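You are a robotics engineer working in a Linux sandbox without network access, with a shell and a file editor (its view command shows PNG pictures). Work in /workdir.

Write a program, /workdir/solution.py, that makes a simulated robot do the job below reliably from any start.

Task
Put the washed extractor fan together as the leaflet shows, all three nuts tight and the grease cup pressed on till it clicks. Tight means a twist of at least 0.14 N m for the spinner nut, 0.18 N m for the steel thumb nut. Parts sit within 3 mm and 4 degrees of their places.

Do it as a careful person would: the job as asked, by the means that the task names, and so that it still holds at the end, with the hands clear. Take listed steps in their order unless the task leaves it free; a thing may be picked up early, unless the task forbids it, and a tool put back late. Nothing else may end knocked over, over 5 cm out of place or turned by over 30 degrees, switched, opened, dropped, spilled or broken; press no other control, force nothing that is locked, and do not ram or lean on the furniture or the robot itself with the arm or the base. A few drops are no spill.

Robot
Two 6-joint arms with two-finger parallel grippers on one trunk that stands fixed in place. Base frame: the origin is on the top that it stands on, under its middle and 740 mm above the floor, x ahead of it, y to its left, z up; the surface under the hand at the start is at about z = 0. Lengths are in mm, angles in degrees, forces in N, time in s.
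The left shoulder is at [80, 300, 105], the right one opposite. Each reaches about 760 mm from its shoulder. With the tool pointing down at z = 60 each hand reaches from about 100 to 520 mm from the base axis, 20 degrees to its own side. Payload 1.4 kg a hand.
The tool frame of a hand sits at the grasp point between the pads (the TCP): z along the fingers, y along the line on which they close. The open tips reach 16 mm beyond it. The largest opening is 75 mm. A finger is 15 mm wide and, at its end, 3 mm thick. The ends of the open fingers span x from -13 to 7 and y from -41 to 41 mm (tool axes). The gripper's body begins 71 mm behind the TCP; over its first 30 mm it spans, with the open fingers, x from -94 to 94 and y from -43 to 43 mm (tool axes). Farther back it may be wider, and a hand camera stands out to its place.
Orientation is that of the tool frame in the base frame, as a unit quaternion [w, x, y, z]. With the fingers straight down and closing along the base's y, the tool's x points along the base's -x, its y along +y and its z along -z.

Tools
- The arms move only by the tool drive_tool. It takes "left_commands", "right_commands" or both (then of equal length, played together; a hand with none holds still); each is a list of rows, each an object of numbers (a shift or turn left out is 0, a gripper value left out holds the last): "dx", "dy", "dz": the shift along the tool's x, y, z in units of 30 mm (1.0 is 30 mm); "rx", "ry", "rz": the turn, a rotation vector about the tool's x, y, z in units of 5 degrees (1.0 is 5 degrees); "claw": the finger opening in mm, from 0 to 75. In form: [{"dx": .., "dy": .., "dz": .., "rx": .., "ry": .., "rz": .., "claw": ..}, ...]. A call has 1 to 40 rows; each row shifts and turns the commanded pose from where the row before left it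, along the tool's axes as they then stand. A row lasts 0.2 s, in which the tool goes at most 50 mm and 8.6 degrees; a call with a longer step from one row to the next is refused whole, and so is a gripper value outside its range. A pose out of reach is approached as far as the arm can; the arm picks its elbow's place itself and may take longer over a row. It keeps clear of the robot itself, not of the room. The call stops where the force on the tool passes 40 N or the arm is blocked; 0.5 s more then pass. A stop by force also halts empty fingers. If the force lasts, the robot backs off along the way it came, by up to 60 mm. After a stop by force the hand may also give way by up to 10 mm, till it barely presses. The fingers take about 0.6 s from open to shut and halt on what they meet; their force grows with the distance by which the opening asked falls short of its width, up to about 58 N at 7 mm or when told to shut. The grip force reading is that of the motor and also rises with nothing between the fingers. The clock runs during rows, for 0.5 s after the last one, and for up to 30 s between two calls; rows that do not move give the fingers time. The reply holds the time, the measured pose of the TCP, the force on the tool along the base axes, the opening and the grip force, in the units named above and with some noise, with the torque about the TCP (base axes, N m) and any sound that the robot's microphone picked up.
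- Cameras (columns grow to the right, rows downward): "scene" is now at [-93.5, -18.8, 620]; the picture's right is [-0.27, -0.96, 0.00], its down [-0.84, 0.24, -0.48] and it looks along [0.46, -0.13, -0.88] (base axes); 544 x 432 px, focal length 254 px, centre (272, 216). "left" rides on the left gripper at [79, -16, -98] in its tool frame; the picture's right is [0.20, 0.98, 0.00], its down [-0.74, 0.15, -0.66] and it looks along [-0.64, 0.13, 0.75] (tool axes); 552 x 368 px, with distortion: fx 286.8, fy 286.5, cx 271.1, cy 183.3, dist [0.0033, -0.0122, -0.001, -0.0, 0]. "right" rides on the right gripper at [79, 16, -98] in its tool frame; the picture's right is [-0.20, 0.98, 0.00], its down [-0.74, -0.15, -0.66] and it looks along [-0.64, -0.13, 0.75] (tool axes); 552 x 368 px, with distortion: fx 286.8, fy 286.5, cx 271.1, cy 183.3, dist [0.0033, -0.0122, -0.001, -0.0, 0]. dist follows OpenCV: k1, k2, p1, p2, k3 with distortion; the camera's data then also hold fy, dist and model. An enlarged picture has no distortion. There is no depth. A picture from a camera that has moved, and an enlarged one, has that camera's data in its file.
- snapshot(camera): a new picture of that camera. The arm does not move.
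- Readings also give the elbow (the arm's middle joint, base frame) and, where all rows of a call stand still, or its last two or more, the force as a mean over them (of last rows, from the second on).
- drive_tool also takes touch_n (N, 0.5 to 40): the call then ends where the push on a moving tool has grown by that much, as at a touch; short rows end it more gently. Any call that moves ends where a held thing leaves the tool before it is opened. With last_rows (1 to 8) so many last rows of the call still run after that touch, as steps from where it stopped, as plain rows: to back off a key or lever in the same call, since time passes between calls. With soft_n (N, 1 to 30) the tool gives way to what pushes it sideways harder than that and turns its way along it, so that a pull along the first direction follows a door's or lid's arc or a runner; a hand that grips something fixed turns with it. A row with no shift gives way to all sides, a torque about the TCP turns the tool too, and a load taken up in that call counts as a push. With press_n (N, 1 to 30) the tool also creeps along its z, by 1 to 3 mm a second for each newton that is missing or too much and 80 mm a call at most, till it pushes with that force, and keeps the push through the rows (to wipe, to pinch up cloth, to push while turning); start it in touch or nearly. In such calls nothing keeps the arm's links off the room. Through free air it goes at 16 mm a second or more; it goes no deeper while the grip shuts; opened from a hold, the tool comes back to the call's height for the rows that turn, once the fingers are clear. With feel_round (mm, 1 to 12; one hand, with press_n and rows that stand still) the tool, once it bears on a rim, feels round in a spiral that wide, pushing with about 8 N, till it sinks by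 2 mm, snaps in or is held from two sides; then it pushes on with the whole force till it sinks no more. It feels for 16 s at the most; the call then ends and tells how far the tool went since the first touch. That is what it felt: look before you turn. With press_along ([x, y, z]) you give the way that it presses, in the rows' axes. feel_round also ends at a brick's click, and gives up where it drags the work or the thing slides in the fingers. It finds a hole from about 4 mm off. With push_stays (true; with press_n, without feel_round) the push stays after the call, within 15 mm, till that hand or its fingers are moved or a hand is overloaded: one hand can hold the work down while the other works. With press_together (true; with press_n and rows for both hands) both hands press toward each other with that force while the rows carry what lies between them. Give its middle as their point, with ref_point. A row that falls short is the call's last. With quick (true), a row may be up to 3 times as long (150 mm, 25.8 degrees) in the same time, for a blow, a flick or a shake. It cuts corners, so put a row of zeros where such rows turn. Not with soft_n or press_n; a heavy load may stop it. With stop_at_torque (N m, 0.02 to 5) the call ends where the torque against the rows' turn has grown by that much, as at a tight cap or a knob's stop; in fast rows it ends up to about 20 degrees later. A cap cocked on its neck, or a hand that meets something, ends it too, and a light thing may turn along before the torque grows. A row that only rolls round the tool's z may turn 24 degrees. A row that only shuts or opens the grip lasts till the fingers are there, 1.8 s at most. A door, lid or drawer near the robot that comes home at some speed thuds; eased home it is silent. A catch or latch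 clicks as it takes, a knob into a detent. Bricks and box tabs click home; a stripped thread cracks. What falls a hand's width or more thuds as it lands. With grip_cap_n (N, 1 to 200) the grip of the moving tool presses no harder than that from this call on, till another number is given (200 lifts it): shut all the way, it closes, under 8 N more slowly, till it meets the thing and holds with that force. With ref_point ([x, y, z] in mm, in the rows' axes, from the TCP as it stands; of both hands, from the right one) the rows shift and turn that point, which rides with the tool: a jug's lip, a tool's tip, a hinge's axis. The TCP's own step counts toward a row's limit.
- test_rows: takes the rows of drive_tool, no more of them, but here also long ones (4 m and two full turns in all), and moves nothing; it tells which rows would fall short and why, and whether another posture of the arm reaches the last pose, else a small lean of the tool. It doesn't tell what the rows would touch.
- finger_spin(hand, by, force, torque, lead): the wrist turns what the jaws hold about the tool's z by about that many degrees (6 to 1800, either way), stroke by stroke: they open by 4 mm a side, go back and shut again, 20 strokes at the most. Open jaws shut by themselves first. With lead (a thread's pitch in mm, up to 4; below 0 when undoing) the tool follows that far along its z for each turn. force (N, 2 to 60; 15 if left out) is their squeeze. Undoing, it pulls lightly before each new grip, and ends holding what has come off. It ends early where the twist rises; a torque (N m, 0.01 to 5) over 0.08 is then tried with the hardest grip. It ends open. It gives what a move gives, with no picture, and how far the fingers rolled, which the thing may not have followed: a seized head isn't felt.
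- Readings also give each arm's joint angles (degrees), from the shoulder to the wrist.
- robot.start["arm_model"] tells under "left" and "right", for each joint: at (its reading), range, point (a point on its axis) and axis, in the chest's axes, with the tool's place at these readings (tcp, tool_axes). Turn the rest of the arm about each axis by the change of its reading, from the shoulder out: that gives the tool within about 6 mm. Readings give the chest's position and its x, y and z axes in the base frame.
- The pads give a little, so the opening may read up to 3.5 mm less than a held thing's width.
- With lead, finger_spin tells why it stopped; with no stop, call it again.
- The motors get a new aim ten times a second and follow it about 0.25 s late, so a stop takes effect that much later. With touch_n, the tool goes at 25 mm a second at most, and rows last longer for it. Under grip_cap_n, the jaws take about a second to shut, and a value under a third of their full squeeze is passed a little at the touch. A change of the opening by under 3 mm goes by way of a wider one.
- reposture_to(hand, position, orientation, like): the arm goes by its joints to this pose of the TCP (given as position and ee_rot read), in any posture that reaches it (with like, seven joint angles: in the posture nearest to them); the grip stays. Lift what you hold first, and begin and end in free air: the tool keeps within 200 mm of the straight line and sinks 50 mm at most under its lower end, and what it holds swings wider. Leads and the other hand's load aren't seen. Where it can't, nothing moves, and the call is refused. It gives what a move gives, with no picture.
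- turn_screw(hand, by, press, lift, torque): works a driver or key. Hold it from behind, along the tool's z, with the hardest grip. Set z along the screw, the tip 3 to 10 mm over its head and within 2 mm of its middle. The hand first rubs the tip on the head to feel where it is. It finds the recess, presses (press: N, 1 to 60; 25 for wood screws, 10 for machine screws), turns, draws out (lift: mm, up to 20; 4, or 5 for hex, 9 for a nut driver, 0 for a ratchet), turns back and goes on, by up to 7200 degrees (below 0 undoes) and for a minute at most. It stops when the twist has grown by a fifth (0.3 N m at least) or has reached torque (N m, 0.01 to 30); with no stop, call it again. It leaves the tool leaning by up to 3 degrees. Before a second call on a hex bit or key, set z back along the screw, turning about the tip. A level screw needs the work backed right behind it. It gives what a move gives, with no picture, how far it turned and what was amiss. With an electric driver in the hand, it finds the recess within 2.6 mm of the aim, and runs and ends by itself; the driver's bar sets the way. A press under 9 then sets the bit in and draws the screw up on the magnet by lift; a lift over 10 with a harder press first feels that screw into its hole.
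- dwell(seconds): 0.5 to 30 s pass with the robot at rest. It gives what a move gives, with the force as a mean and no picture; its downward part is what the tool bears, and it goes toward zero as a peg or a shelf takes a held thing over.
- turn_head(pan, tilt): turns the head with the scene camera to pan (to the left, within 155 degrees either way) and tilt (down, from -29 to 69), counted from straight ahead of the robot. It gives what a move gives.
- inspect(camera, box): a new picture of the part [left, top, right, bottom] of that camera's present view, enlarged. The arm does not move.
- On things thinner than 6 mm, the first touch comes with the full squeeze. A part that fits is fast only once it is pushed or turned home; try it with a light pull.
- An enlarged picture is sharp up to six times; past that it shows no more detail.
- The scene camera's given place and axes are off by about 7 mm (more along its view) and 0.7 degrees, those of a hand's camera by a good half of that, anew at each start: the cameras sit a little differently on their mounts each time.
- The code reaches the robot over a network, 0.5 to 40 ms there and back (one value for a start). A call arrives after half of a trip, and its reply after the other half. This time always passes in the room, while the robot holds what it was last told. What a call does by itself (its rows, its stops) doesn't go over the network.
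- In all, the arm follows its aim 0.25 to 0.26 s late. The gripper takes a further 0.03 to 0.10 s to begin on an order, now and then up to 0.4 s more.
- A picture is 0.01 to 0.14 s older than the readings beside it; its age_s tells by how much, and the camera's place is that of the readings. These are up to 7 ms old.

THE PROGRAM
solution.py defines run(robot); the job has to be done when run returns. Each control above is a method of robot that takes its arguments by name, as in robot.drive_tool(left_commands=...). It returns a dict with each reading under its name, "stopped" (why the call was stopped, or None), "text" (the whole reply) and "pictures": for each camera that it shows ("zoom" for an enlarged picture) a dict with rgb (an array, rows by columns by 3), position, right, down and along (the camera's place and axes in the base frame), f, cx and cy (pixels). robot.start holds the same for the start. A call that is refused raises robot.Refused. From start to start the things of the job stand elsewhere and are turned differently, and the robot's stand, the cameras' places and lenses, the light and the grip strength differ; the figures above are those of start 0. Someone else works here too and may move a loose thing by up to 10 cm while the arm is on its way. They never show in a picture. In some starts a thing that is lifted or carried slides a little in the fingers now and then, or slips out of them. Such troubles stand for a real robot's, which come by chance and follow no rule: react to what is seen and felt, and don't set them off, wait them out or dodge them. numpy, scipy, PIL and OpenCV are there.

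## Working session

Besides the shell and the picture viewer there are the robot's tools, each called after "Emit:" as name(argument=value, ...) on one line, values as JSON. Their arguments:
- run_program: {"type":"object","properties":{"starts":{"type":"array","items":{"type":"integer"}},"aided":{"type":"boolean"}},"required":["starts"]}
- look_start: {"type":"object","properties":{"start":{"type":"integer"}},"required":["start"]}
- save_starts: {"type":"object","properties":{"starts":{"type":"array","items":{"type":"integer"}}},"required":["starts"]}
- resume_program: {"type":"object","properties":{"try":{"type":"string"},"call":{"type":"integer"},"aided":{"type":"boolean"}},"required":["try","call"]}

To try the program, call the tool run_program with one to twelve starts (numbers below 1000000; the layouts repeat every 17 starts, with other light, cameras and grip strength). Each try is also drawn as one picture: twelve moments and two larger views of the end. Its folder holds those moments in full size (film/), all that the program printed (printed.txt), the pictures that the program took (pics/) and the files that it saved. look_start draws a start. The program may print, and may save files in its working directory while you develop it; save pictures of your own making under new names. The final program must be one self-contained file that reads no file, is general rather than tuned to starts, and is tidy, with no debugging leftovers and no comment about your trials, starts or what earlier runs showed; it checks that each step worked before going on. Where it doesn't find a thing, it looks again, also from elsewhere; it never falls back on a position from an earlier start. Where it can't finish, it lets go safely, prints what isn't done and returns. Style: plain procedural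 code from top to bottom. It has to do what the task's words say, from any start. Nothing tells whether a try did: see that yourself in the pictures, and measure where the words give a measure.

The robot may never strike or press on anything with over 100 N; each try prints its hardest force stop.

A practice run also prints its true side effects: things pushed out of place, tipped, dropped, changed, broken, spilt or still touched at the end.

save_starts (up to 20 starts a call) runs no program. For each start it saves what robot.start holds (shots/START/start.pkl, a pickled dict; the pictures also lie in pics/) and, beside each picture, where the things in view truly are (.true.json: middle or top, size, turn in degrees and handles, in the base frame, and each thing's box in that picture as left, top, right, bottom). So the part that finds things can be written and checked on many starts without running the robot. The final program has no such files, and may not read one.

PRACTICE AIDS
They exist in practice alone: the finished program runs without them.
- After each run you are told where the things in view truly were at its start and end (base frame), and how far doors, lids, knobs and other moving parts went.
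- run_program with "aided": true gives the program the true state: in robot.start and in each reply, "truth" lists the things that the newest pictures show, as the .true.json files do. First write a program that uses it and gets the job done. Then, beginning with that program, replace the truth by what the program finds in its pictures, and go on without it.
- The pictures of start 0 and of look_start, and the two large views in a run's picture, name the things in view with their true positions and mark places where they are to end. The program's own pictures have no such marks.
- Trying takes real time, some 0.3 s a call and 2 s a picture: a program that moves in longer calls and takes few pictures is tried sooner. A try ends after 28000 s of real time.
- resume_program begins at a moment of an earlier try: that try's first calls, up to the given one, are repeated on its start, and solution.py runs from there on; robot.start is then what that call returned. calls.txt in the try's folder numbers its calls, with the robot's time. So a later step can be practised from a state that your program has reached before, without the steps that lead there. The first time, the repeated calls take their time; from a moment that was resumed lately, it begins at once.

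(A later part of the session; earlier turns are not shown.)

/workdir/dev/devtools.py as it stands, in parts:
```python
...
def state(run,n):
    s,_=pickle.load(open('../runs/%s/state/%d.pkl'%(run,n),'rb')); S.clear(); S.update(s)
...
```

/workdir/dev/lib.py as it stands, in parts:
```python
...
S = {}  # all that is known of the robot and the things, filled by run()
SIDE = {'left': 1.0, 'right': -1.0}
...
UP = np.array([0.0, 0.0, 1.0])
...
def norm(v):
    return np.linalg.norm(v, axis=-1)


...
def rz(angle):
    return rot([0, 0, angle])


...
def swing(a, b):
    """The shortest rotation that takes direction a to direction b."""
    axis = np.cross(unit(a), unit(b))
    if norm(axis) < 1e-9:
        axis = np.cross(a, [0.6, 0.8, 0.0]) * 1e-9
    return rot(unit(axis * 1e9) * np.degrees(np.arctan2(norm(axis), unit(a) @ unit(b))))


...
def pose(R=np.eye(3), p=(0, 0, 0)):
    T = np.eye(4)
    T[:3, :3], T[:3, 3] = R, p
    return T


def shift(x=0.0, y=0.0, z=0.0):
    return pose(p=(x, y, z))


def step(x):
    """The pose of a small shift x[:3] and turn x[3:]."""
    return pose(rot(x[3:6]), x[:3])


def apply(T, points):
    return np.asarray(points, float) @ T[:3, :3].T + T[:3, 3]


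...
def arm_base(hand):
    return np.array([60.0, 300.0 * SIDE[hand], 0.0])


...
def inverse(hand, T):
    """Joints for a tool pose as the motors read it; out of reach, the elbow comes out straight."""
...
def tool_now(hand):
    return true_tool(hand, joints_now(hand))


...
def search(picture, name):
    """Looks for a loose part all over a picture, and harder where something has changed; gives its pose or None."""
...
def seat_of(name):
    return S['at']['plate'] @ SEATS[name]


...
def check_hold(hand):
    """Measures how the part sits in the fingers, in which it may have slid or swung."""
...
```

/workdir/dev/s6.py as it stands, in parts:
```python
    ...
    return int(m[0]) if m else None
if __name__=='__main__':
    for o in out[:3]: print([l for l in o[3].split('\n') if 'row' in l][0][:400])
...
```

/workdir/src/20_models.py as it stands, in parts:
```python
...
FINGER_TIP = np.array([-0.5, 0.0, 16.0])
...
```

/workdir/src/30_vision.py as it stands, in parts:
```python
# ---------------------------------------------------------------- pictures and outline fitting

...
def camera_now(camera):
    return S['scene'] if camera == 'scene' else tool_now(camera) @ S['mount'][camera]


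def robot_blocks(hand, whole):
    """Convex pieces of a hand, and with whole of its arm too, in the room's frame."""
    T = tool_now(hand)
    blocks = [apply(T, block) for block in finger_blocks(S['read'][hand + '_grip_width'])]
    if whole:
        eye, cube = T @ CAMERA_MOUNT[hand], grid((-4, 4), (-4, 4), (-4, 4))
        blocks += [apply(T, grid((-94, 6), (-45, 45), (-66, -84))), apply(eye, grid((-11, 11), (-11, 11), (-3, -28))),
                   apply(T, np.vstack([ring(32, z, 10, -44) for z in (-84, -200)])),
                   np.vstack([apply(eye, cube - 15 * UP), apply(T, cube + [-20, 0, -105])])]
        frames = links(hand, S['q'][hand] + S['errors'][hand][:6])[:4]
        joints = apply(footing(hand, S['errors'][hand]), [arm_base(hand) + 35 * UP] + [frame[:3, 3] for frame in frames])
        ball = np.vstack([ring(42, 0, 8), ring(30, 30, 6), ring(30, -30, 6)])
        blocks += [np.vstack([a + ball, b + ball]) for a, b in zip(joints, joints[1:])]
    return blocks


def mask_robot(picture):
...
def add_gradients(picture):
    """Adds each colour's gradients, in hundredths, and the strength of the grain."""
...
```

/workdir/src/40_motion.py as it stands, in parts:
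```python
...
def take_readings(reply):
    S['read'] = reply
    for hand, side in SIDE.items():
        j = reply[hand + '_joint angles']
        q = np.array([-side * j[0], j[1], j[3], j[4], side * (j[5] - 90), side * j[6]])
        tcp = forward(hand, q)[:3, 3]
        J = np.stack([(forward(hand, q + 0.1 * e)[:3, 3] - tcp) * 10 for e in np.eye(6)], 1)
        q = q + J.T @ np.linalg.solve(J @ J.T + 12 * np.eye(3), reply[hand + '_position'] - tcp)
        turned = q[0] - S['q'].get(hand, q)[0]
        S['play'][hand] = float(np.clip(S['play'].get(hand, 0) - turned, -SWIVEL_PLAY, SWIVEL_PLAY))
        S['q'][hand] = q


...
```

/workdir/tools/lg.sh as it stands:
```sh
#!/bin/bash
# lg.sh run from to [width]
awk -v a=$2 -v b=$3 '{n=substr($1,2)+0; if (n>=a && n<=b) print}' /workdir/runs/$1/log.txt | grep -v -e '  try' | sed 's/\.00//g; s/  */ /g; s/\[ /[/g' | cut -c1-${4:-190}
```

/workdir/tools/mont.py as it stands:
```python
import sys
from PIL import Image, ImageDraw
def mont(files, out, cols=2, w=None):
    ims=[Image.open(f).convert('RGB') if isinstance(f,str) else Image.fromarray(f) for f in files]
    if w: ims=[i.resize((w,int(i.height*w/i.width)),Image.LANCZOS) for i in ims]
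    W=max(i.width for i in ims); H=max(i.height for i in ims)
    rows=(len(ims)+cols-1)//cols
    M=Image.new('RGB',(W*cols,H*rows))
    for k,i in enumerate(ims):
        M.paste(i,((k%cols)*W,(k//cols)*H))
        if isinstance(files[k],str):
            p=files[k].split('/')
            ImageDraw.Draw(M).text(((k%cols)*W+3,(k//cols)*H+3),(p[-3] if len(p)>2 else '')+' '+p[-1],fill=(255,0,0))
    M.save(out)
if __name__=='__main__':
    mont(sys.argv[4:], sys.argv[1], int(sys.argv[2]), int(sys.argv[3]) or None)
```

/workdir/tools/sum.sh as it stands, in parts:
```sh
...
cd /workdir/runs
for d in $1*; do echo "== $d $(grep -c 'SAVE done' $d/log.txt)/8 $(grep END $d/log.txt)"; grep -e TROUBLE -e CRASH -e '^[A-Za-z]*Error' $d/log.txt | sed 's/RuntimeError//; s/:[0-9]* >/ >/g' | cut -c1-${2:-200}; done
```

```bash
cd /workdir && tools/lg.sh 031_start89 735 900 250 | grep -v settle | head -70
```

```text
[736 823s] SAVE trouble real 1426 cpu 189 rss 330
[753 833s] gone thumb 1 (0.37 1 -0.24 P[346.98 -44.45 123.43] z[-0.028, 01, 1.0] h-39.8)
[753 833s] new thumb 1 [326. -96. 12.] (0.79 1 0.40 P[331.22 -102.49 13.57] z[0.335, -0.637, 0.694] h7.2)
[753 833s] new thumb 1 [340. -110. 12.] (0.78 1 0.37 P[331.34 -102.46 13.45] z[0.334, -0.638, 0.694] h7.1)
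[753 833s] new thumb 1 [396.32 40.38 122.77] (0.52 0.86 0.26 P[392.25 28.93 128.07] z[-0.831, 0.555, 0.021] h54.6)
[753 833s] found thumb 1 None (((326 -101 19) -152 46) ((219 -103 16) -13 0))
[769 850s] found thumb 1 None (((326 -101 19) -152 46) ((219 -103 16) -13 0))
[772 859s] resync [0.33 0.03 0.22 0.39 -0.08 -0.3 ] [0.29 0.38 0.12 0.59 -0.42 -0.34]
[774 860s] hint thumb 1 [326. -96. 12.] (0.72 1 0.12 P[329.28 -102.32 16.37] z[0.344, -0.637, 0.69] h7.5)
[774 860s] found thumb 1 None (((326 -101 19) -152 46) ((219 -103 16) -13 0))
[775 860s] hint thumb 1 [326. -96. 12.] (0.69 1 0.15 P[332.37 -102.92 12.75] z[0.331, -0.642, 0.692] h7.0)
[775 860s] found thumb 1 None (((326 -101 19) -152 46) ((219 -103 16) -13 0))
[779 876s] hint thumb 1 [326. -96. 12.] (0.76 1 0.36 P[331.3 -102.2 19.57] z[0.347, -0.652, 0.674] h7.8)
[779 876s] found thumb 1 None (((326 -101 19) -152 46) ((219 -103 16) -13 0))
[780 876s] hint thumb 1 [326. -96. 12.] (0.83 1 0.22 P[331.2 -103.22 15.12] z[0.363, -0.62, 0.696] h5.3)
[780 876s] found thumb 1 None (((326 -101 19) -152 46) ((219 -103 16) -13 0))
[784 899s] resync [-0.31 -0.09 0.06 0.06 0.1 -0.1 ] [-0.18 -0.27 0.26 0.02 0.37 -0.14]
[786 901s] hint thumb 1 [396.32 40.38 122.77] (0.57 0.49 0.05 P[396.59 70.65 116.66] z[-0.975, -0.157, -0.155] h170.2)
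[786 901s] found thumb 1 None (((326 -101 19) -152 46) ((219 -103 16) -13 0))
[787 901s] hint thumb 1 [396.32 40.38 122.77] (0.61 1 0.26 P[288.72 149.22 179.64] z[0.903, -0.048, -0.427] h142.8)
[787 901s] found thumb 1 None (((326 -101 19) -152 46) ((219 -103 16) -13 0))
[791 915s] hint thumb 1 [396.32 40.38 122.77] (0.45 0.75 -0.14 P[371.24 33.46 125.96] z[0.91, -0.08, 0.408] h0.6)
[791 915s] found thumb 1 None (((326 -101 19) -152 46) ((219 -103 16) -13 0))
[792 915s] hint thumb 1 [396.32 40.38 122.77] (0.67 1 0.08 P[305.31 15.08 160.92] z[-0.859, -0.057, 0.509] h0.0)
[792 915s] found thumb 1 None (((326 -101 19) -152 46) ((219 -103 16) -13 0))
[796 934s] resync [0.09 -0.04 0.93 -0.64 -0. -0.1 ] [0.07 0.4 0.46 -0.58 0.11 -0.24]
[798 935s] found thumb 1 None (((326 -101 19) -152 46) ((219 -103 16) -13 0))
[800 940s] resync [0.01 -0.5 0.59 0. 0.01 0.2 ] [-0.05 -0.27 0.46 0.33 0.12 0.05]
[802 940s] found thumb 1 None (((326 -101 19) -152 46) ((219 -103 16) -13 0))
[806 954s] resync [-0.34 0.05 -0.04 0.12 0.12 0. ] [-0.16 0.29 -0.3 0.35 0.37 -0.36]
[808 954s] found thumb 1 None (((326 -101 19) -152 46) ((219 -103 16) -13 0))
[810 960s] resync [-0.7 -0.1 0.02 0.01 0. 0.5 ] [-0.2 -0.38 0.2 -0.06 -0.27 0.22]
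[812 960s] found thumb 1 None (((326 -101 19) -152 46) ((219 -103 16) -13 0))
[814 965s] resync [0.09 0.13 0.02 -0.11 -0.11 -0.4 ] [0.24 0.68 -0.66 0.3 -0.44 -0.2 ]
[816 966s] found thumb 1 None (((326 -101 19) -152 46) ((219 -103 16) -13 0))
[820 973s] found thumb 1 None (((326 -101 19) -152 46) ((219 -103 16) -13 0))
[824 982s] found thumb 1 None (((326 -101 19) -152 46) ((219 -103 16) -13 0))
[828 990s] found thumb 1 None (((326 -101 19) -152 46) ((219 -103 16) -13 0))
[830 998s] resync [0.49 -0.28 0.74 0. -0.1 -0.3 ] [0.19 -0.26 0.34 0.27 -0.32 -0.09]
[832 999s] found thumb 1 None (((326 -101 19) -152 46) ((219 -103 16) -13 0))
[834 1003s] resync [-0.81 0. -0.01 -0.02 0.19 0.5 ] [0.12 -0.16 0.24 -0.2 0.07 -0.2 ]
[836 1004s] found thumb 1 None (((326 -101 19) -152 46) ((219 -103 16) -13 0))
[842 1021s] found thumb 1 None (((326 -101 19) -152 46) ((219 -103 16) -13 0))
[846 1026s] found thumb 1 None (((326 -101 19) -152 46) ((219 -103 16) -13 0))
[848 1030s] resync [-0.31 0.01 0.01 -0.1 -0.01 0.3 ] [-0.09 0.18 -0.35 -0.02 0.45 0.08]
[850 1031s] found thumb 1 None (((326 -101 19) -152 46) ((219 -103 16) -13 0))
[852 1038s] resync [-0.15 0. 0.08 -0.03 0.04 0.51] [0.15 -0.3 0.51 -0.41 -0.53 0.36]
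[854 1039s] found thumb 1 None (((326 -101 19) -152 46) ((219 -103 16) -13 0))
[856 1045s] resync [0.88 -0.11 0.08 -0.01 -0.01 -0.9 ] [0.04 -0.3 -0.01 -0. 0.47 -0.19]
[858 1046s] found thumb 1 None (((326 -101 19) -152 46) ((219 -103 16) -13 0))
[862 1053s] found thumb 1 P[332.13 -103.93 13.22] z[0.377, -0.627, 0.682] h9.0 (((326 -101 19) -152 46) ((219 -103 16) -13 0))
[863 1053s] locate thumb 1 (0.78 1 0.24 P[331.33 -102.35 13.64] z[0.323, -0.638, 0.699] h9.4) (((326 -101 19) -152 46) ((219 -103 16) -13 0))
[863 1053s] plan thumb 1 None 0 None
[863 1053s] move thumb 1 right P[2.32 0. 22.04] z[-0.423, 0.0, -0.906] h137.2 P[300. -120. 8.] z[0.0, 0.0, 1.0] h80.0
[866 1066s] resync [-0.12 0.31 -0.01 -0.01 0.09 -0. ] [-0.22 0.31 0.18 0.05 0.39 -0.18]
[867 1066s] sight thumb 1 (0.86 1 0.28 P[331.55 -103.62 16.87] z[0.355, -0.639, 0.683] h11.7) (((326 -101 19) -152 46) ((219 -103 16) -13 0))
[869 1070s] sight thumb 1 (0.90 1 0.19 P[331.65 -104.04 16.37] z[0.335, -0.642, 0.689] h10.9) (((326 -101 19) -152 46) ((219 -103 16) -13 0))
[872 1077s] grasp thumb 1 [-0.32 -0.25 -0.23] (-0.50 0.70 0.20) [17.85 16.27 114.51 45.42 24.29 -61.99]
[875 1080s] hold thumb 1 [-0.29 0.35 1.04 -0.04 -0.06 -0.25] 0.88 (34.99 30.96 34.99 28.14) 24 (((324 -101 37) -151 46) ((219 -103 16) -13 0))
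[877 1084s] resync [-0.08 0.58 0.08 -0.11 0.01 0.2 ] [0.26 0.38 0.14 -0.52 -0.34 0.33]
[879 1087s] put down thumb 1 0.74 P[300. -120. 8.] z[0.0, 0.0, 1.0] h85.9
[896 1096s] locate thumb 1 (0.90 1 0.75 P[300.97 -119.52 9.13] z[-01, 0.028, 1.0] h85.9) (((294 -113 16) -70 0) ((219 -103 16) -13 0))
[896 1096s] plan thumb 1 right 3.07 P[297.05 -118.82 28.94] z[0.259, -0.045, -0.965] h176.3
[900 1104s] resync [-0.01 0.02 0.42 -0.2 -0. 0. ] [0.26 0.57 0.26 -0.25 -0.23 -0.23]
```

```bash
cd /workdir && tools/lg.sh 031_start114 521 680 250 | grep -v settle | head -60
```

```text
[521 574s] TROUBLE RuntimeError('injected drop') fit:1898 > put_on:1713 > offer:1704 > hover:889 > travel:879 > follow:683 > drive:669 > demand:27
[523 574s] SAVE trouble real 901 cpu 112 rss 312
[540 583s] gone cup (0.49 1 0.24 P[407.25 370.61 11.92] z[-0.014, -0.015, 1.0] h-0.0)
[540 583s] new cowl [448. 452. 49.] (0.96 1 0.80 P[426.16 429.24 30.47] z[0.071, 0.186, 0.98] h-0.2)
[540 583s] new cowl [572. 544. 49.] (0.97 1 0.81 P[426.13 429.18 30.52] z[0.071, 0.187, 0.98] h-1.5)
[540 583s] new cowl [320. 552. 49.] (0.09 1 -0.32 P[295.57 529.73 81.64] z[-0.497, -0.511, 0.702] h-9.6)
[540 583s] found cowl P[426.13 429.18 30.52] z[0.071, 0.187, 0.98] h-1.5 (((432 445 68) 86 12))
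[540 583s] found cup P[409.79 372.47 8.5 ] z[-07, -0.012, 1.0] h-0.0 (((407 375 24) 3 0))
[541 583s] locate cowl (0.95 1 0.45 P[426.75 429.68 29.6 ] z[0.069, 0.188, 0.98] h-1.5) (((432 445 68) 86 12))
[541 583s] plan cowl left 3.04 P[378.53 504.32 105.37] z[0.133, -0.023, -0.991] h-140.1
[545 621s] resync [0.44 0.02 -0.04 0.21 -0.08 -0.1 ] [0.24 0.33 -0.5 0.44 -0.42 0.08]
[546 621s] sight cowl (0.85 0.53 0.13 P[432.1 434.44 28.15] z[0.064, 0.17, 0.983] h-1.4) (((432 445 68) 86 12))
[548 630s] sight cowl (0.88 0.48 0.10 P[431.94 434.75 27.16] z[0.067, 0.17, 0.983] h-1.5) (((432 445 68) 86 12))
[551 636s] grasp cowl [0.3 0.73 0.3 ] (-2.90 -0.60 -1) [35.7 29.37 72.4 72.12 -3. 5.4 ]
[554 639s] hold cowl [0.46 0.58 -0.05 0.6 0.17 0.58] 0.92 (56.50 56.50 50.06 51.64) 1.90 (((430 445 90) 85 11))
[554 639s] SAVE fetched cowl real 1116 cpu 156 rss 329
[556 647s] resync [0.1 0.19 0.28 -0.31 0. -0. ] [-0.05 0.34 0.47 -0.38 0.16 -0.08]
[557 647s] hold cowl [0.13 0.03 0.03 0.36 0.39 0.15] 0.98 (76.30 76.30 65.54 64.12) 1.90 (((275 200 175) 37 0))
[562 649s] measure cowl [0.98 -0.73 -1.13 -0.25 0.11 -0.19 -0.04 -0. -0.1 -0.13 -0.23 -0.02] ((0.98 0.34) (0.98 0.21) (0.93 0.25) (0.99 0.21) (0.70 0.94) (0.87 0.49))
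[562 649s] at P[-0.18 0.42 95.69] z[-03, -04, 1.0] h-69.6 F [1.1 0.3 -0.1] M [0.07 0.03 -0.03] w 1.90 T (((275 201 159) 37 0)) (((273 200 68) 20 0))
[568 654s] measure cowl [1.56 -1.7 -3.41 -0.08 0.23 -0.4 0.1 0.04 0.81 -0.1 -0.4 -0.27] ((0.97 0.34) (0.78 0.08) (0.98 0.35) (0.78 0.08) (0.90 0.91) (0.79 0.43))
[568 654s] at P[-2.43 -0.68 12.68] z[0.0, 0.0, 1.0] h-69.4 F [1.3 -0.4 -0.3] M [0.11 0.03 0.04] w 1.90 T (((275 200 74) 36 0)) (((273 200 68) 20 0))
[573 658s] at P[0.13 -0.54 7.15] z[0.012, -0.012, 1.0] h-69.2 F [0.6 1.3 2.4] M [0.01 0.16 0.03] w 1.90 T (((278 200 69) 36 1)) (((272 201 68) 20 1))
[574 660s] at P[-1.25 -0.26 4.87] z[0.026, -0.017, 1.0] h-69.3 F [-3.1 1.2 3.1] M [-0.17 -0.25 0.03] w 1.90 T (((277 200 67) 36 2)) (((273 200 68) 20 0))
[575 661s] at P[-1.62 -0.07 3.37] z[03, -03, 1.0] h-70.1 F [-1.2 0.1 4.2] M [0.01 -0.06 -0.02] w 1.90 T (((275 201 65) 35 0)) (((273 200 68) 20 0))
[577 663s] at P[-1.63 -0.01 3.32] z[04, -01, 1.0] h-70.1 F [-2. -0.6 5.7] M [0.06 -0.08 -0.01] w 1.90 T (((275 201 65) 35 0)) (((273 200 68) 20 0))
[583 665s] measure cowl [0.17 -0.75 -1. -0.18 0.32 -0.21 0.1 0.27 0.29 0.17 -0.34 -0.07] ((0.97 0.34) (0.82 0.08) (0.97 0.35) (0.74 0.08) (0.94 0.92) (0.80 0.44))
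[583 665s] at P[-1.18 0.39 9.34] z[02, -04, 1.0] h-69.8 F [-0.1 0. -1.4] M [0.12 -0.02 -0.03] w 1.90 T (((276 201 70) 35 0)) (((273 200 68) 20 0))
[595 674s] at P[-0.93 -0.09 7.59] z[-02, -0.013, 1.0] h-70.4 F [-0.9 0.3 -0.6] M [0.01 0.1 -0.07] w 1.90 T (((275 200 69) 35 0)) (((273 200 68) 20 0))
[596 676s] at P[-1.9 -0.18 4.28] z[0.012, -0.018, 1.0] h-70.4 F [-1.2 2.3 3.8] M [-0.2 -0.26 -0.02] w 1.90 T (((276 200 66) 35 1)) (((273 200 68) 20 0))
[597 677s] at P[-2.11 -0.78 3.76] z[01, -05, 1.0] h-70.5 F [-0.8 -1.4 3.8] M [-0.03 -0.06 -0.04] w 1.90 T (((275 200 65) 34 0)) (((273 200 68) 20 0))
[606 681s] measure cowl [0.41 -0.56 -0.62 -0.17 0.4 -0.25 0.05 0.12 -0.23 0.21 -0.36 0.16] ((0.96 0.34) (0.89 0.08) (0.98 0.35) (0.79 0.08) (0.95 0.91) (0.81 0.44))
[606 681s] at P[-2.1 -0.01 8.88] z[-01, -07, 1.0] h-70.2 F [0.1 0.7 -0.5] M [0.04 0.05 -0.01] w 1.90 T (((275 201 69) 35 0)) (((273 200 68) 20 0))
[618 690s] at P[-1.62 0.35 7.13] z[-03, -01, 1.0] h-70.6 F [0. 0.2 -0.1] M [0.03 0.13 -0.05] w 1.90 T (((275 201 68) 34 0)) (((274 200 68) 20 0))
[619 692s] at P[-2.87 0.35 4.76] z[07, -05, 1.0] h-70.7 F [-3.4 0.2 2.6] M [-0.07 -0.21 -0.01] w 1.90 T (((275 201 66) 34 1)) (((274 200 68) 20 0))
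[620 693s] at P[-2.41 -0.24 4.57] z[-01, 0.0, 1.0] h-70.4 F [-0.4 -0.6 4.5] M [0.02 0.04 -0.07] w 1.90 T (((275 201 65) 35 0)) (((274 200 68) 20 0))
[635 702s] measure cowl [0.06 -1.02 0.23 -0.06 0.44 -0.21 0.15 0.03 -0.04 0.25 -0.29 0.3 ] ((0.97 0.34) (0.83 0.08) (0.98 0.35) (0.74 0.08) (0.96 0.91) (0.80 0.44))
[635 702s] at P[-2.34 -0.01 8.42] z[-06, -08, 1.0] h-70.2 F [-0.8 -0.7 -0.6] M [0.05 0.13 -0.07] w 1.90 T (((275 200 69) 35 0)) (((274 200 68) 20 0))
[647 711s] at P[-2.32 0.66 7.1 ] z[-09, -0.019, 1.0] h-70.2 F [-1.2 -1. 0.7] M [-0.11 0.17 -0.1 ] w 1.90 T (((275 201 68) 35 1)) (((274 200 68) 20 0))
[648 713s] at P[-3.3 -0.71 4.3 ] z[04, -0.023, 1.0] h-70.3 F [-1.6 1.8 2.3] M [-0.3 -0.18 -0.02] w 1.90 T (((275 200 66) 35 1)) (((274 200 68) 20 0))
[649 715s] at P[-3.5 -1.37 4.01] z[0.0, -02, 1.0] h-70.5 F [-0.5 -1.2 5.8] M [0.01 0.02 -0.06] w 1.90 T (((275 200 65) 35 0)) (((274 200 68) 20 0))
[666 725s] measure cowl [0.61 0.02 -1.26 0.02 0.54 -0.37 0.12 0.05 0.24 0.17 -0.43 0.06] ((0.96 0.34) (0.79 0.08) (0.97 0.35) (0.78 0.07) (0.95 0.91) (0.81 0.44))
[666 725s] at P[-2.68 -0.9 10.43] z[-05, -0.014, 1.0] h-70.4 F [0.4 -0.6 0.1] M [-0.01 0.16 -0.08] w 1.90 T (((276 200 70) 34 1)) (((274 200 68) 20 0))
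[678 734s] at P[-2.85 0.2 6.83] z[-05, -08, 1.0] h-70.7 F [-0.6 0. -0.5] M [0.02 0.12 -0.1 ] w 1.90 T (((275 200 66) 34 0)) (((274 200 68) 20 0))
[679 736s] at P[-4.07 -1.03 5.52] z[0.01, -0.015, 1.0] h-70.8 F [-3.5 2.7 3.2] M [-0.32 -0.25 -0.07] w 1.90 T (((275 200 66) 34 1)) (((274 200 68) 20 0))
[680 738s] at P[-4.33 -1.73 5.28] z[-01, 02, 1.0] h-70.7 F [0.1 -0.6 4.6] M [0.03 0.13 -0.11] w 1.90 T (((275 200 65) 34 0)) (((274 200 68) 20 0))
```

```bash
cd /workdir && tools/lg.sh 031_start89 900 1016 250 | grep -v settle | head -44; grep -h ' plate (' runs/031_start89/log.txt runs/031_start114/log.txt | cut -c1-220; for s in 89 114; do grep -h -m1 '   at ' runs/031_start$s/log.txt | sed 's/.*T (/(/'; done
```

```text
[900 1104s] resync [-0.01 0.02 0.42 -0.2 -0. 0. ] [0.26 0.57 0.26 -0.25 -0.23 -0.23]
[901 1104s] sight thumb 1 (0.93 1 0.53 P[301.47 -120.33 9.24] z[05, 0.039, 0.999] h85.9) (((294 -113 16) -70 0) ((219 -103 16) -13 0))
[903 1106s] sight thumb 1 (0.96 1 0.62 P[300.48 -119.86 9.91] z[-02, 0.016, 1.0] h85.9) (((294 -113 16) -70 0) ((219 -103 16) -13 0))
[907 1110s] grasp thumb 1 [1. -0.24 0.89] (1.40 0.20 -0.40) [39.89 7.99 117.22 46.22 -11.1 -41.7 ]
[910 1113s] hold thumb 1 [-0.37 0.28 0.88 -0.58 -0.2 0.04] 0.97 (36.40 36.40 32.14 30.30) 24.30 (((293 -114 35) -70 0) ((219 -103 16) -13 0))
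[910 1113s] SAVE fetched thumb 1 real 1855 cpu 297 rss 342
[912 1117s] resync [-0.01 0.45 -0.78 0.28 -0.01 0.1 ] [0.24 0.96 -1.26 0.83 0.25 0.53]
[913 1117s] hold thumb 1 [0.18 0.08 -0.35 -0.28 -0.01 0.05] 0.96 (36.76 36.76 32.17 32.41) 24.30 (((348 -42 159) -47 0) ((219 -103 16) -13 0))
[918 1118s] measure thumb 1 [1. 0.98 -1.16 -0.12 0.39 0.03 0.24 -0.01 -0.27 -0.12 0.29 0.03] ((0.89 0.59) (0.84 0.05) (0.82 0.58) (0.89 0.13) (0.90 0.36) (0.94 0.11))
[918 1118s] at P[-0.91 -2.08 22.64] z[-03, 0.013, 1.0] h-160.1 F [1.6 1.4 0.6] M [0. 0. 0.05] w 24.30 T (((348 -39 143) -47 0) ((219 -103 16) -13 0)) (((348 58 68) -90 0))
[924 1121s] measure thumb 1 [0.08 0.12 -0.65 -0.14 0.36 0.07 0.04 0.09 0.01 -0.02 -0.28 -0.06] ((0.91 0.60) (0.98 0.04) (0.92 0.58) (0.93 0.13) (0.96 0.34) (0.94 0.11))
[924 1121s] at P[-0.8 -0.79 16.91] z[-0.0, 05, 1.0] h-159.7 F [0.9 1.1 0. ] M [0.01 0.05 -0.01] w 24.30 T (((350 -40 137) -46 1) ((219 -103 16) -13 0)) (((348 58 68) -90 0))
[926 1122s] at P[0.06 0.15 15.85] z[-07, 03, 1.0] h-159.8 F [-1.4 -1.7 -1.5] M [0. 0. -0.03] w 24.30 T (((351 -41 136) -46 1) ((219 -103 16) -13 0)) (((348 58 68) -90 0))
[927 1124s] at P[0.18 0.14 15.14] z[-09, 04, 1.0] h-159.8 F [-1.8 -1.3 2.6] M [0.03 -0.03 -0.01] w 24.30 T (((351 -41 136) -46 1) ((219 -103 16) -13 0)) (((348 58 68) -90 0))
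[928 1126s] at P[-0.12 0.02 15.62] z[0.012, -0.016, 1.0] h-159.9 F [1. 0.3 4.5] M [-0.02 0.02 0.02] w 24.30 T (((351 -41 136) -47 2) ((219 -103 16) -13 0)) (((348 58 68) -90 0))
[933 1127s] measure thumb 1 [-0.25 -0.48 -0.65 -0.03 0.35 0.01 0.11 0.03 -0.17 0.62 0.06 -0.2 ] ((0.89 0.58) (0.94 0.04) (0.88 0.58) (0.92 0.13) (0.96 0.35) (0.93 0.11))
[933 1127s] at P[1.15 -0.9 16.93] z[-0.013, 02, 1.0] h-160.0 F [-2.2 -1.1 -2.1] M [0. -0.02 -0.04] w 24.30 T (((350 -41 137) -47 1) ((219 -103 16) -13 0)) (((348 58 68) -90 0))
[942 1134s] at P[-0.06 0.44 16.26] z[-0.018, 08, 1.0] h-160.0 F [-0.7 0.2 1.6] M [0. 0. 0.02] w 24.30 T (((352 -40 136) -47 1) ((219 -103 16) -13 0)) (((348 58 68) -90 0))
[943 1136s] at P[-0.11 0.95 16.11] z[-0.024, 0.011, 1.0] h-160.0 F [-1.3 -0.5 4.5] M [0.01 0. -0.03] w 24.30 T (((352 -40 136) -47 1) ((219 -103 16) -13 0)) (((348 58 68) -90 0))
[944 1138s] at P[-0.54 0.42 16.45] z[0.015, -0.021, 1.0] h-160.0 F [1.4 0.4 5.5] M [0.01 0.06 -0.01] w 24.30 T (((352 -40 136) -47 3) ((219 -103 16) -13 0)) (((348 58 68) -90 0))
[949 1139s] measure thumb 1 [0.02 -0.16 -0.1 -0.07 0.3 0.06 0.07 0.03 0.01 -0.03 -0.55 -0.01] ((0.92 0.59) (0.96 0.04) (0.88 0.58) (0.93 0.13) (1 0.33) (0.93 0.11))
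[949 1139s] at P[0.09 -0.78 16.96] z[02, -04, 1.0] h-159.6 F [-1.8 -2.7 -2.5] M [-0.02 0. 0. ] w 24.30 T (((350 -40 137) -46 1) ((219 -103 16) -13 0)) (((348 58 68) -90 0))
[956 1145s] at P[1.13 -0.07 16.03] z[-08, -0.0, 1.0] h-159.7 F [-2.9 -2.2 1.2] M [0.02 0.04 -0.02] w 24.30 T (((350 -41 136) -47 1) ((219 -103 16) -13 0)) (((348 58 68) -90 0))
[957 1146s] at P[0.97 -0.31 16.06] z[-09, 02, 1.0] h-159.7 F [-1.2 0. 4.1] M [0.04 0.03 0. ] w 24.30 T (((351 -41 136) -47 1) ((219 -103 16) -13 0)) (((348 58 68) -90 0))
[958 1148s] at P[0.56 -0.5 16.34] z[0.011, -0.015, 1.0] h-159.7 F [0.1 0.4 6.7] M [-0.03 0.01 0.01] w 24.30 T (((350 -41 136) -47 2) ((219 -103 16) -13 0)) (((348 58 68) -90 0))
[963 1149s] measure thumb 1 [-0.19 0.01 0.04 -0.06 0.31 0.02 0.1 0.01 0.01 -0.07 -0.48 0.02] ((0.93 0.57) (1 0.04) (0.90 0.58) (0.96 0.13) (0.96 0.34) (0.94 0.11))
[963 1149s] at P[0.21 -0.8 17.82] z[04, -03, 1.0] h-159.9 F [-1.5 -0.7 -1.8] M [0.01 -0.02 -0.02] w 24.30 T (((350 -41 137) -47 1) ((219 -103 16) -13 0)) (((348 58 68) -90 0))
[972 1156s] at P[0.33 0.79 16.05] z[-05, -01, 1.0] h-159.9 F [-2.6 -1.7 2.7] M [0.06 0.02 0. ] w 24.30 T (((351 -40 136) -47 1) ((219 -103 16) -13 0)) (((348 58 68) -90 0))
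[973 1158s] at P[0.31 0.36 16.04] z[-05, 01, 1.0] h-159.9 F [-0.1 -0.1 4.2] M [-0.02 0.02 -0.01] w 24.30 T (((351 -40 136) -47 1) ((219 -103 16) -13 0)) (((348 58 68) -90 0))
[974 1160s] at P[0.07 0.04 16.19] z[0.012, -0.015, 1.0] h-159.9 F [-0.1 0.9 5.2] M [-0.02 0.01 -0.01] w 24.30 T (((351 -40 136) -47 2) ((219 -103 16) -13 0)) (((348 58 68) -90 0))
[979 1161s] measure thumb 1 [0.01 0.47 -0.23 -0.11 0.24 0.01 -0.05 -0.03 -0.01 0.35 0.09 -0.07] ((0.88 0.58) (1 0.05) (0.85 0.58) (0.95 0.13) (0.96 0.34) (0.94 0.11))
[979 1161s] at P[0.22 -0.93 18.04] z[-08, 06, 1.0] h-160.1 F [-1.8 -2.6 -3.2] M [-0.03 0.01 0.02] w 24.30 T (((350 -40 138) -47 1) ((219 -103 16) -13 0)) (((348 58 68) -90 0))
[988 1168s] at P[-1.37 0.68 16.32] z[-0.01, 04, 1.0] h-159.9 F [-3.2 -1.6 2.5] M [0. 0.06 0. ] w 24.30 T (((352 -39 136) -47 1) ((219 -103 16) -13 0)) (((348 58 68) -90 0))
[989 1170s] at P[-1.29 0.45 16.41] z[-0.012, 07, 1.0] h-159.9 F [-0.8 -0.5 4.1] M [-0.01 0.03 0.01] w 24.30 T (((352 -39 136) -47 1) ((219 -103 16) -13 0)) (((348 58 68) -90 0))
[990 1172s] at P[-1.35 0.05 16.52] z[0.014, -0.017, 1.0] h-159.8 F [0.4 1.3 5. ] M [-0.01 -0.01 -0.02] w 24.30 T (((352 -39 136) -47 2) ((219 -103 16) -13 0)) (((348 58 68) -90 0))
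[996 1174s] measure thumb 1 [0.17 -0.16 0.16 -0.11 0.33 0. -0.07 -0.04 0.2 0.01 -0.5 0.04] ((0.93 0.59) (0.98 0.04) (0.87 0.58) (0.95 0.13) (0.96 0.33) (0.94 0.11))
[996 1174s] at P[0.15 -0.8 17.26] z[04, -01, 1.0] h-159.9 F [-1.9 -0.4 -1.9] M [0.06 0. -0.01] w 24.30 T (((350 -41 137) -47 1) ((219 -103 16) -13 0)) (((348 58 68) -90 0))
[1002 1179s] at P[-1.16 -0.31 16.07] z[08, 0.0, 1.0] h-159.9 F [0.2 -0.6 1.9] M [0. 0.02 0.01] w 24.30 T (((351 -39 136) -47 1) ((219 -103 16) -13 0)) (((348 58 68) -90 0))
[1003 1180s] at P[-1.22 -0.12 15.98] z[07, -01, 1.0] h-159.9 F [0.2 1.2 5.1] M [0.01 0. -0.02] w 24.30 T (((351 -39 136) -47 1) ((219 -103 16) -13 0)) (((348 58 68) -90 0))
[1004 1182s] at P[-1.08 -0.24 16.06] z[0.017, -0.011, 1.0] h-159.9 F [1. 2.3 6.7] M [-0.01 0.03 -0.01] w 24.30 T (((351 -39 136) -47 2) ((219 -103 16) -13 0)) (((348 58 68) -90 0))
[1010 1184s] measure thumb 1 [-0.16 -0.31 0.19 -0.06 0.34 0.02 0.13 0.04 -0.1 -0.04 -0.23 -0.03] ((0.92 0.59) (0.96 0.04) (0.95 0.58) (0.96 0.13) (0.96 0.33) (0.94 0.11))
[1010 1184s] at P[0.14 -0.21 17.06] z[03, 01, 1.0] h-160.0 F [0.2 -0.2 -0.8] M [0.01 0.02 -0.01] w 24.30 T (((351 -40 137) -47 1) ((219 -103 16) -13 0)) (((348 58 68) -90 0))
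[1013 1186s] at P[0.39 -1.09 16.12] z[02, 06, 1.0] h-160.0 F [0.4 0.1 1.4] M [-0.06 0. 0.03] w 24.30 T (((350 -41 136) -48 1) ((219 -103 16) -13 0)) (((348 58 68) -90 0))
[1014 1187s] at P[0.57 -0.81 15.59] z[-0.0, 06, 1.0] h-160.0 F [-0.2 0.6 4.1] M [-0.02 -0.01 -0.01] w 24.30 T (((350 -41 136) -48 1) ((219 -103 16) -13 0)) (((348 58 68) -90 0))
[1063 1039s] plate (0.78 0.47 250.20) (0.79 0.47 330.14) P[ 0.93 -0.    0.  ] z[-0.002, -0.0, 1.0] h-0.0 (((274.00 200.00 68.00) 20.00 0))
(((347.00 57.00 112.00) -161.00 1)) (((348.00 58.00 68.00) -90.00 0))
(((273.00 199.00 114.00) 61.00 0)) (((274.00 200.00 68.00) 20.00 0))
```

```bash
cd /workdir && ls runs/031_start89 && ls runs/031_start89/pics | wc -l && ls runs/031_start89/pics | tail -8; head -c 600 runs/031_start89/calls.txt; du -sh runs; df -h /workdir | tail -1; nproc; free -g | head -2; cat tools/seats.py; ls runs | cut -c1-3 | uniq -c | tail -12
```

```text
calls.txt
dbg
film
film.png
log.txt
pano.pkl
pics
printed.txt
solution.py
state
1260
985_zoom.json
985_zoom.png
986_zoom.json
986_zoom.png
987_zoom.json
987_zoom.png
988_zoom.json
988_zoom.png
1 0.8 s reposture_to
2 2.7 s drive_tool
3 6.8 s drive_tool
4 7.6 s reposture_to
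5 9.9 s drive_tool
6 14.0 s drive_tool
7 15.1 s turn_head
8 15.1 s inspect
9 15.1 s inspect
10 15.2 s inspect
11 15.2 s inspect
12 15.2 s inspect
13 15.2 s inspect
14 15.2 s inspect
15 15.3 s inspect
16 15.3 s inspect
17 15.3 s inspect
18 15.3 s inspect
19 15.4 s inspect
20 17.9 s inspect
21 27.8 s inspect
22 27.8 s inspect
23 27.9 s inspect
24 27.9 s inspect
25 27.9 s inspect
26 27.9 s inspect
27 27.9 s inspect
28 28.0 s inspect
29 28.0 s inspect
30 28.0 s inspect
31 28.0 s inspect
32 28.1 s inspect
33 31.2 s driv15G	runs
/dev/vda        252G   17G   65G  20% /
2
               total        used        free      shared  buff/cache   available
Mem:               3           0           2           0           0           3
import sys,glob,re
for pre in sys.argv[1:]:
  for d in sorted(glob.glob('/workdir/runs/%s*'%pre)):
    L=open(d+'/log.txt').read().split('\n'); out=[]
    for i,l in enumerate(L):
        m=re.search(r'SAVE (placed|done) (\w+)',l)
        if m and ' at ' in L[i-1] and 'measure' in L[i-2]:
            p=re.search(r'P\[(.*?)\]',L[i-1]).group(1).split()
            out.append('%s%s(%s)'%(m.group(2)[:3],'!'*(m.group(1)=='done'),' '.join('%.1f'%float(x) for x in p)))
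    print(d.split('/')[-1][4:],*out)
      6 020
      1 021
      1 022
      1 023
      1 024
     11 025
      1 026
     11 027
     12 028
      1 029
     12 030
     12 031
```

```bash
cd /workdir && cat runs/031_start89/pics/985_zoom.json; echo; ls runs/031_start89/pics | sed 's/_.*//' | sort -n | uniq | awk 'NR%40==1' | tr '\n' ' '; grep -c inspect runs/031_start89/calls.txt; ls runs/031_start89/dbg | grep measurethumb | head -3; ls runs/027_start*/pics | wc -l
```

```text
{"position": [-84.6, 0.2, 613.1], "right": [0.0015, -1.0, 0.0], "down": [-0.866, -0.0013, -0.5001], "along": [0.5001, 0.0007, -0.866], "f": 1437.4, "cx": 373.0, "cy": 374.0, "age_s": 0.038}
000 084 170 242 328 400 561 635 709 798 915 1017 1121 1304 1444 1593 603
0918_90_measurethumb1.jpg
0924_91_measurethumb1.jpg
0933_92_measurethumb1.jpg
7871
```

```bash
cd /workdir/dev && cat devtools.py | head -60; sed -n 915,920p ../runs/031_start89/calls.txt; cat ../runs/031_start89/pics/915_zoom.json; echo; cat ../runs/031_start89/pics/000_right.json; echo; ls ../runs/031_start89/pics | grep -e '^91' | tr '\n' ' '
```

```text
import sys, glob, json, re; sys.path.insert(0,'../tools')
from lib import *
import lib
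from mont import mont
lib._D['quiet']=True
def state(run,n):
    s,_=pickle.load(open('../runs/%s/state/%d.pkl'%(run,n),'rb')); S.clear(); S.update(s)
def zoom_of(run,call,camera):
    calls=[int(l.split()[0]) for l in open('../runs/%s/calls.txt'%run) if 'inspect' in l]
    files=sorted(glob.glob('../runs/%s/pics/*_zoom.png'%run),key=lambda f:int(re.findall(r'(\d+)_zoom',f)[0]))
    f=files[calls.index(call)-len(calls)]; j=json.load(open(f[:-3]+'json'))
    p=dict(rgb=cv2.imread(f)[...,::-1].copy(),f=j['f'],cx=j['cx'],cy=j['cy'],pose=camera_now(camera),camera=camera)
    p['mask']=mask_robot(p); return add_gradients(p)
def profile(views,rs,zs):
    H=np.zeros((len(zs),len(rs)))
    for p,T in views:
        A,B=edge_field(p,0.6)
        for i,z in enumerate(zs):
            c=ring(1,0,240); P=c[None]*np.array(rs)[:,None,None]+[0,0,z]
            uv=project(p,apply(T,P)); t=unit(project(p,apply(T,P+0.1*c[:,[1,0,2]]*[-1,1,0]))-uv); a,b=t[...,1],-t[...,0]
            H[i]+=(sample(A,uv)*(a*a-b*b)+sample(B,uv)*2*a*b).mean(1)
    return H/len(views)
def heat(H,rs,zs,k=4):
    im=cv2.applyColorMap(np.clip(H/H.max()*255,0,255).astype(np.uint8)[::-1],cv2.COLORMAP_INFERNO)[...,::-1]
    im=cv2.resize(im,None,fx=k,fy=k,interpolation=cv2.INTER_NEAREST).copy()
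    for i,r in enumerate(rs):
        if abs(r/2-round(r/2))<1e-3: cv2.putText(im,'|%d'%round(r),(i*k,im.shape[0]-4),0,0.35,(0,255,0))
    for i,z in enumerate(zs[::-1]):
        if abs(z/2-round(z/2))<1e-3: cv2.putText(im,'_%d'%round(z),(0,i*k+2),0,0.35,(0,255,0))
    return im
def last_state(run,tag):
    n=[int(l[1:].split()[0]) for l in open('../runs/%s/log.txt'%run) if 'SAVE '+tag in l][0]
    state(run,n); S.setdefault('failed grasps',[]); return n
915 1118.5 s inspect
916 1118.6 s inspect
917 1118.7 s inspect
918 1118.7 s inspect
919 1119.9 s drive_tool
920 1120.6 s drive_tool
{"position": [255.6, -296.1, 284.7], "right": [-0.9792, 0.0428, -0.1985], "down": [-0.0945, 0.769, 0.6322], "along": [0.1798, 0.6377, -0.7489], "f": 403.4, "cx": 149.3, "cy": 264.6, "age_s": 0.016}
{"position": [323.9, -281.0, 219.0], "right": [0.202, 0.9793, 0.0031], "down": [0.7496, -0.1567, 0.6431], "along": [0.6304, -0.1275, -0.7657], "f": 286.8, "cx": 271.1, "cy": 183.3, "fy": 286.5, "dist": [0.0033, -0.0122, -0.001, -0.0, 0], "model": "radial", "age_s": 0.017}
911_zoom.json 911_zoom.png 915_zoom.json 915_zoom.png 916_zoom.json 916_zoom.png 
```

View /workdir/runs/031_start89/dbg/0933_92_measurethumb1.jpg

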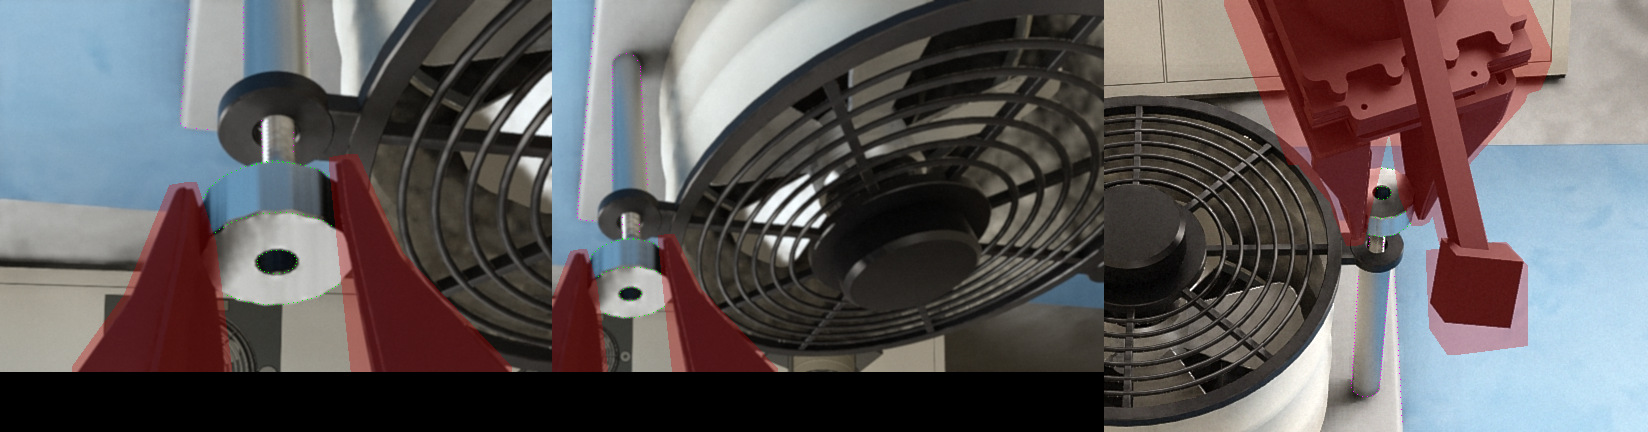

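```bash
cd /workdir/dev && cat > m1.py <<'EOF'
# collects the put_on measurements of earlier runs for offline replay
from devtools import *
import copy
def num(s): return np.array([float(v) for v in re.findall(r'-?\d+\.?\d*',s)])
def pose_of(txt):
    p=num(re.search(r'P\[(.*?)\]',txt).group(1)); z=num(re.search(r'z\[(.*?)\]',txt).group(1)); h=float(re.search(r' h(-?[\d.]+)',txt).group(1))
    return pose(swing(UP,z)@rz(h),p)
def cam(j): 
    return pose(Rotation.from_matrix(np.stack([j['right'],j['down'],j['along']],1)).as_matrix(),j['position'])
class Pics:
    def __init__(s,run):
        s.run=run
        s.calls=[int(l.split()[0]) for l in open('../runs/%s/calls.txt'%run) if 'inspect' in l]
        s.files=sorted(glob.glob('../runs/%s/pics/*_zoom.png'%run),key=lambda f:int(re.findall(r'(\d+)_zoom',f)[0]))
    def file(s,call): return s.files[s.calls.index(call)-len(s.calls)]
def load(f,camera):
    j=json.load(open(f[:-3]+'json'))
    p=dict(rgb=cv2.imread(f)[...,::-1].copy(),f=j['f'],cx=j['cx'],cy=j['cy'],pose=camera_now(camera),camera=camera)
    p['mask']=mask_robot(p); return add_gradients(p)
def q_from(f,hand):
    st=S['start']; R=Rotation.from_quat(np.roll(st[hand+'_ee_rot'],-1)).as_matrix()
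    m=inv(pose(R,st[hand+'_position']))@cam(st['pictures'][hand])
    return inverse(hand,cam(json.load(open(f[:-3]+'json')))@inv(m))
if __name__=='__main__':
  out=[]
  for d in sorted(glob.glob('../runs/027*')+glob.glob('../runs/03[01]*')):
    run=d.split('/')[-1]; P=Pics(run); L=open(d+'/log.txt').read().split('\n'); seq=None
    for i,l in enumerate(L):
        if not l.startswith('['): continue
        n=int(l[1:].split()[0])
        if 'SAVE fetched' in l:
            name=re.search(r'fetched (.*) real',l).group(1); seq=dict(run=run,n=n,name=name,steps=[]); out.append(seq)
        elif seq is not None and ('SAVE' in l or 'TROUBLE' in l): seq=None
        elif seq is not None and '] hold ' in l: seq['steps'].append(('hold',[P.file(n)],float(re.search(r'\) ([\d.]+) \(',l).group(1))))
        elif seq is not None and '] measure ' in l and ' at ' in L[i+1]:
            a=L[i+1]; t=num(a.split(' T ')[1]).reshape(-1,5)
            seq['steps'].append(('measure',[P.file(k) for k in (n-3,n-2,n-1,n)],float(re.search(r' w ([\d.]+)',a).group(1)),pose_of(a),t,num(re.search(r'measure [^\[]*\[(.*?)\]',l).group(1))))
  out=[s for s in out if any(k[0]=='measure' for k in s['steps'])]
  print(len(out))
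  # recover the swivel's play and the reading's offset from the logged results
  for s in out:
    state(s['run'],s['n']); hand=next(h for h in SIDE if S['held'][h]); s['hand']=hand; s['steps']=s['steps'][:7]; s['qs']=[]
    S['read']=dict(S['read']); s['S']=copy.deepcopy({k:v for k,v in S.items() if k not in ('start','earlier')}); s['S']['read'].pop('pictures',None)
    for st in s['steps']:
        S['read'][hand+'_grip_width']=st[2]; S['q'][hand]=q_from(st[1][st[0]=='measure'],hand); S['play'][hand]=0
        files=list(st[1]); lib.photo=lambda camera,*a: load(files.pop(0),camera)
        if st[0]=='hold': check_hold(hand); s['S']['grip'][hand]=S['grip'][hand].copy()
        else:
            x=st[5]; pad=shift(z=10)
            tool=tool_now(hand); part=tool@step(x[:6])@pad@step(x[6:])@inv(pad)@S['grip'][hand]
            miss=(seat_of(s['name'])@st[3])[:3,3]-part[:3,3]; r=part[:3,3]-arm_base(hand); t=np.cross(UP,r)
            S['play'][hand]=float(np.clip(np.degrees(miss@t/(t@t)),-.2,.2)); s['qs'].append((S['q'][hand].copy(),S['play'][hand]))
            tool=tool_now(hand); part=tool@step(x[:6])@pad@step(x[6:])@inv(pad)@S['grip'][hand]
            S['errors'][hand][6:9]+=apply(tool@step(x[:6]),FINGER_TIP)-apply(tool,FINGER_TIP); S['grip'][hand]=inv(tool_now(hand))@part
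            s.setdefault('res',[]).append(norm((seat_of(s['name'])@st[3])[:3,3]-part[:3,3]))
    s['steps']=[st for st in s['steps'] if st[0]=='measure']
  print(np.percentile(np.concatenate([s['res'] for s in out]),[50,90,99,100]))
  pickle.dump(out,open('meas.pkl','wb'))
EOF
time python3 m1.py
```

```text
240
[0.38 0.87 1.61 6.24]
real	3m20.827s
user	3m28.189s
sys	0m13.788s
```

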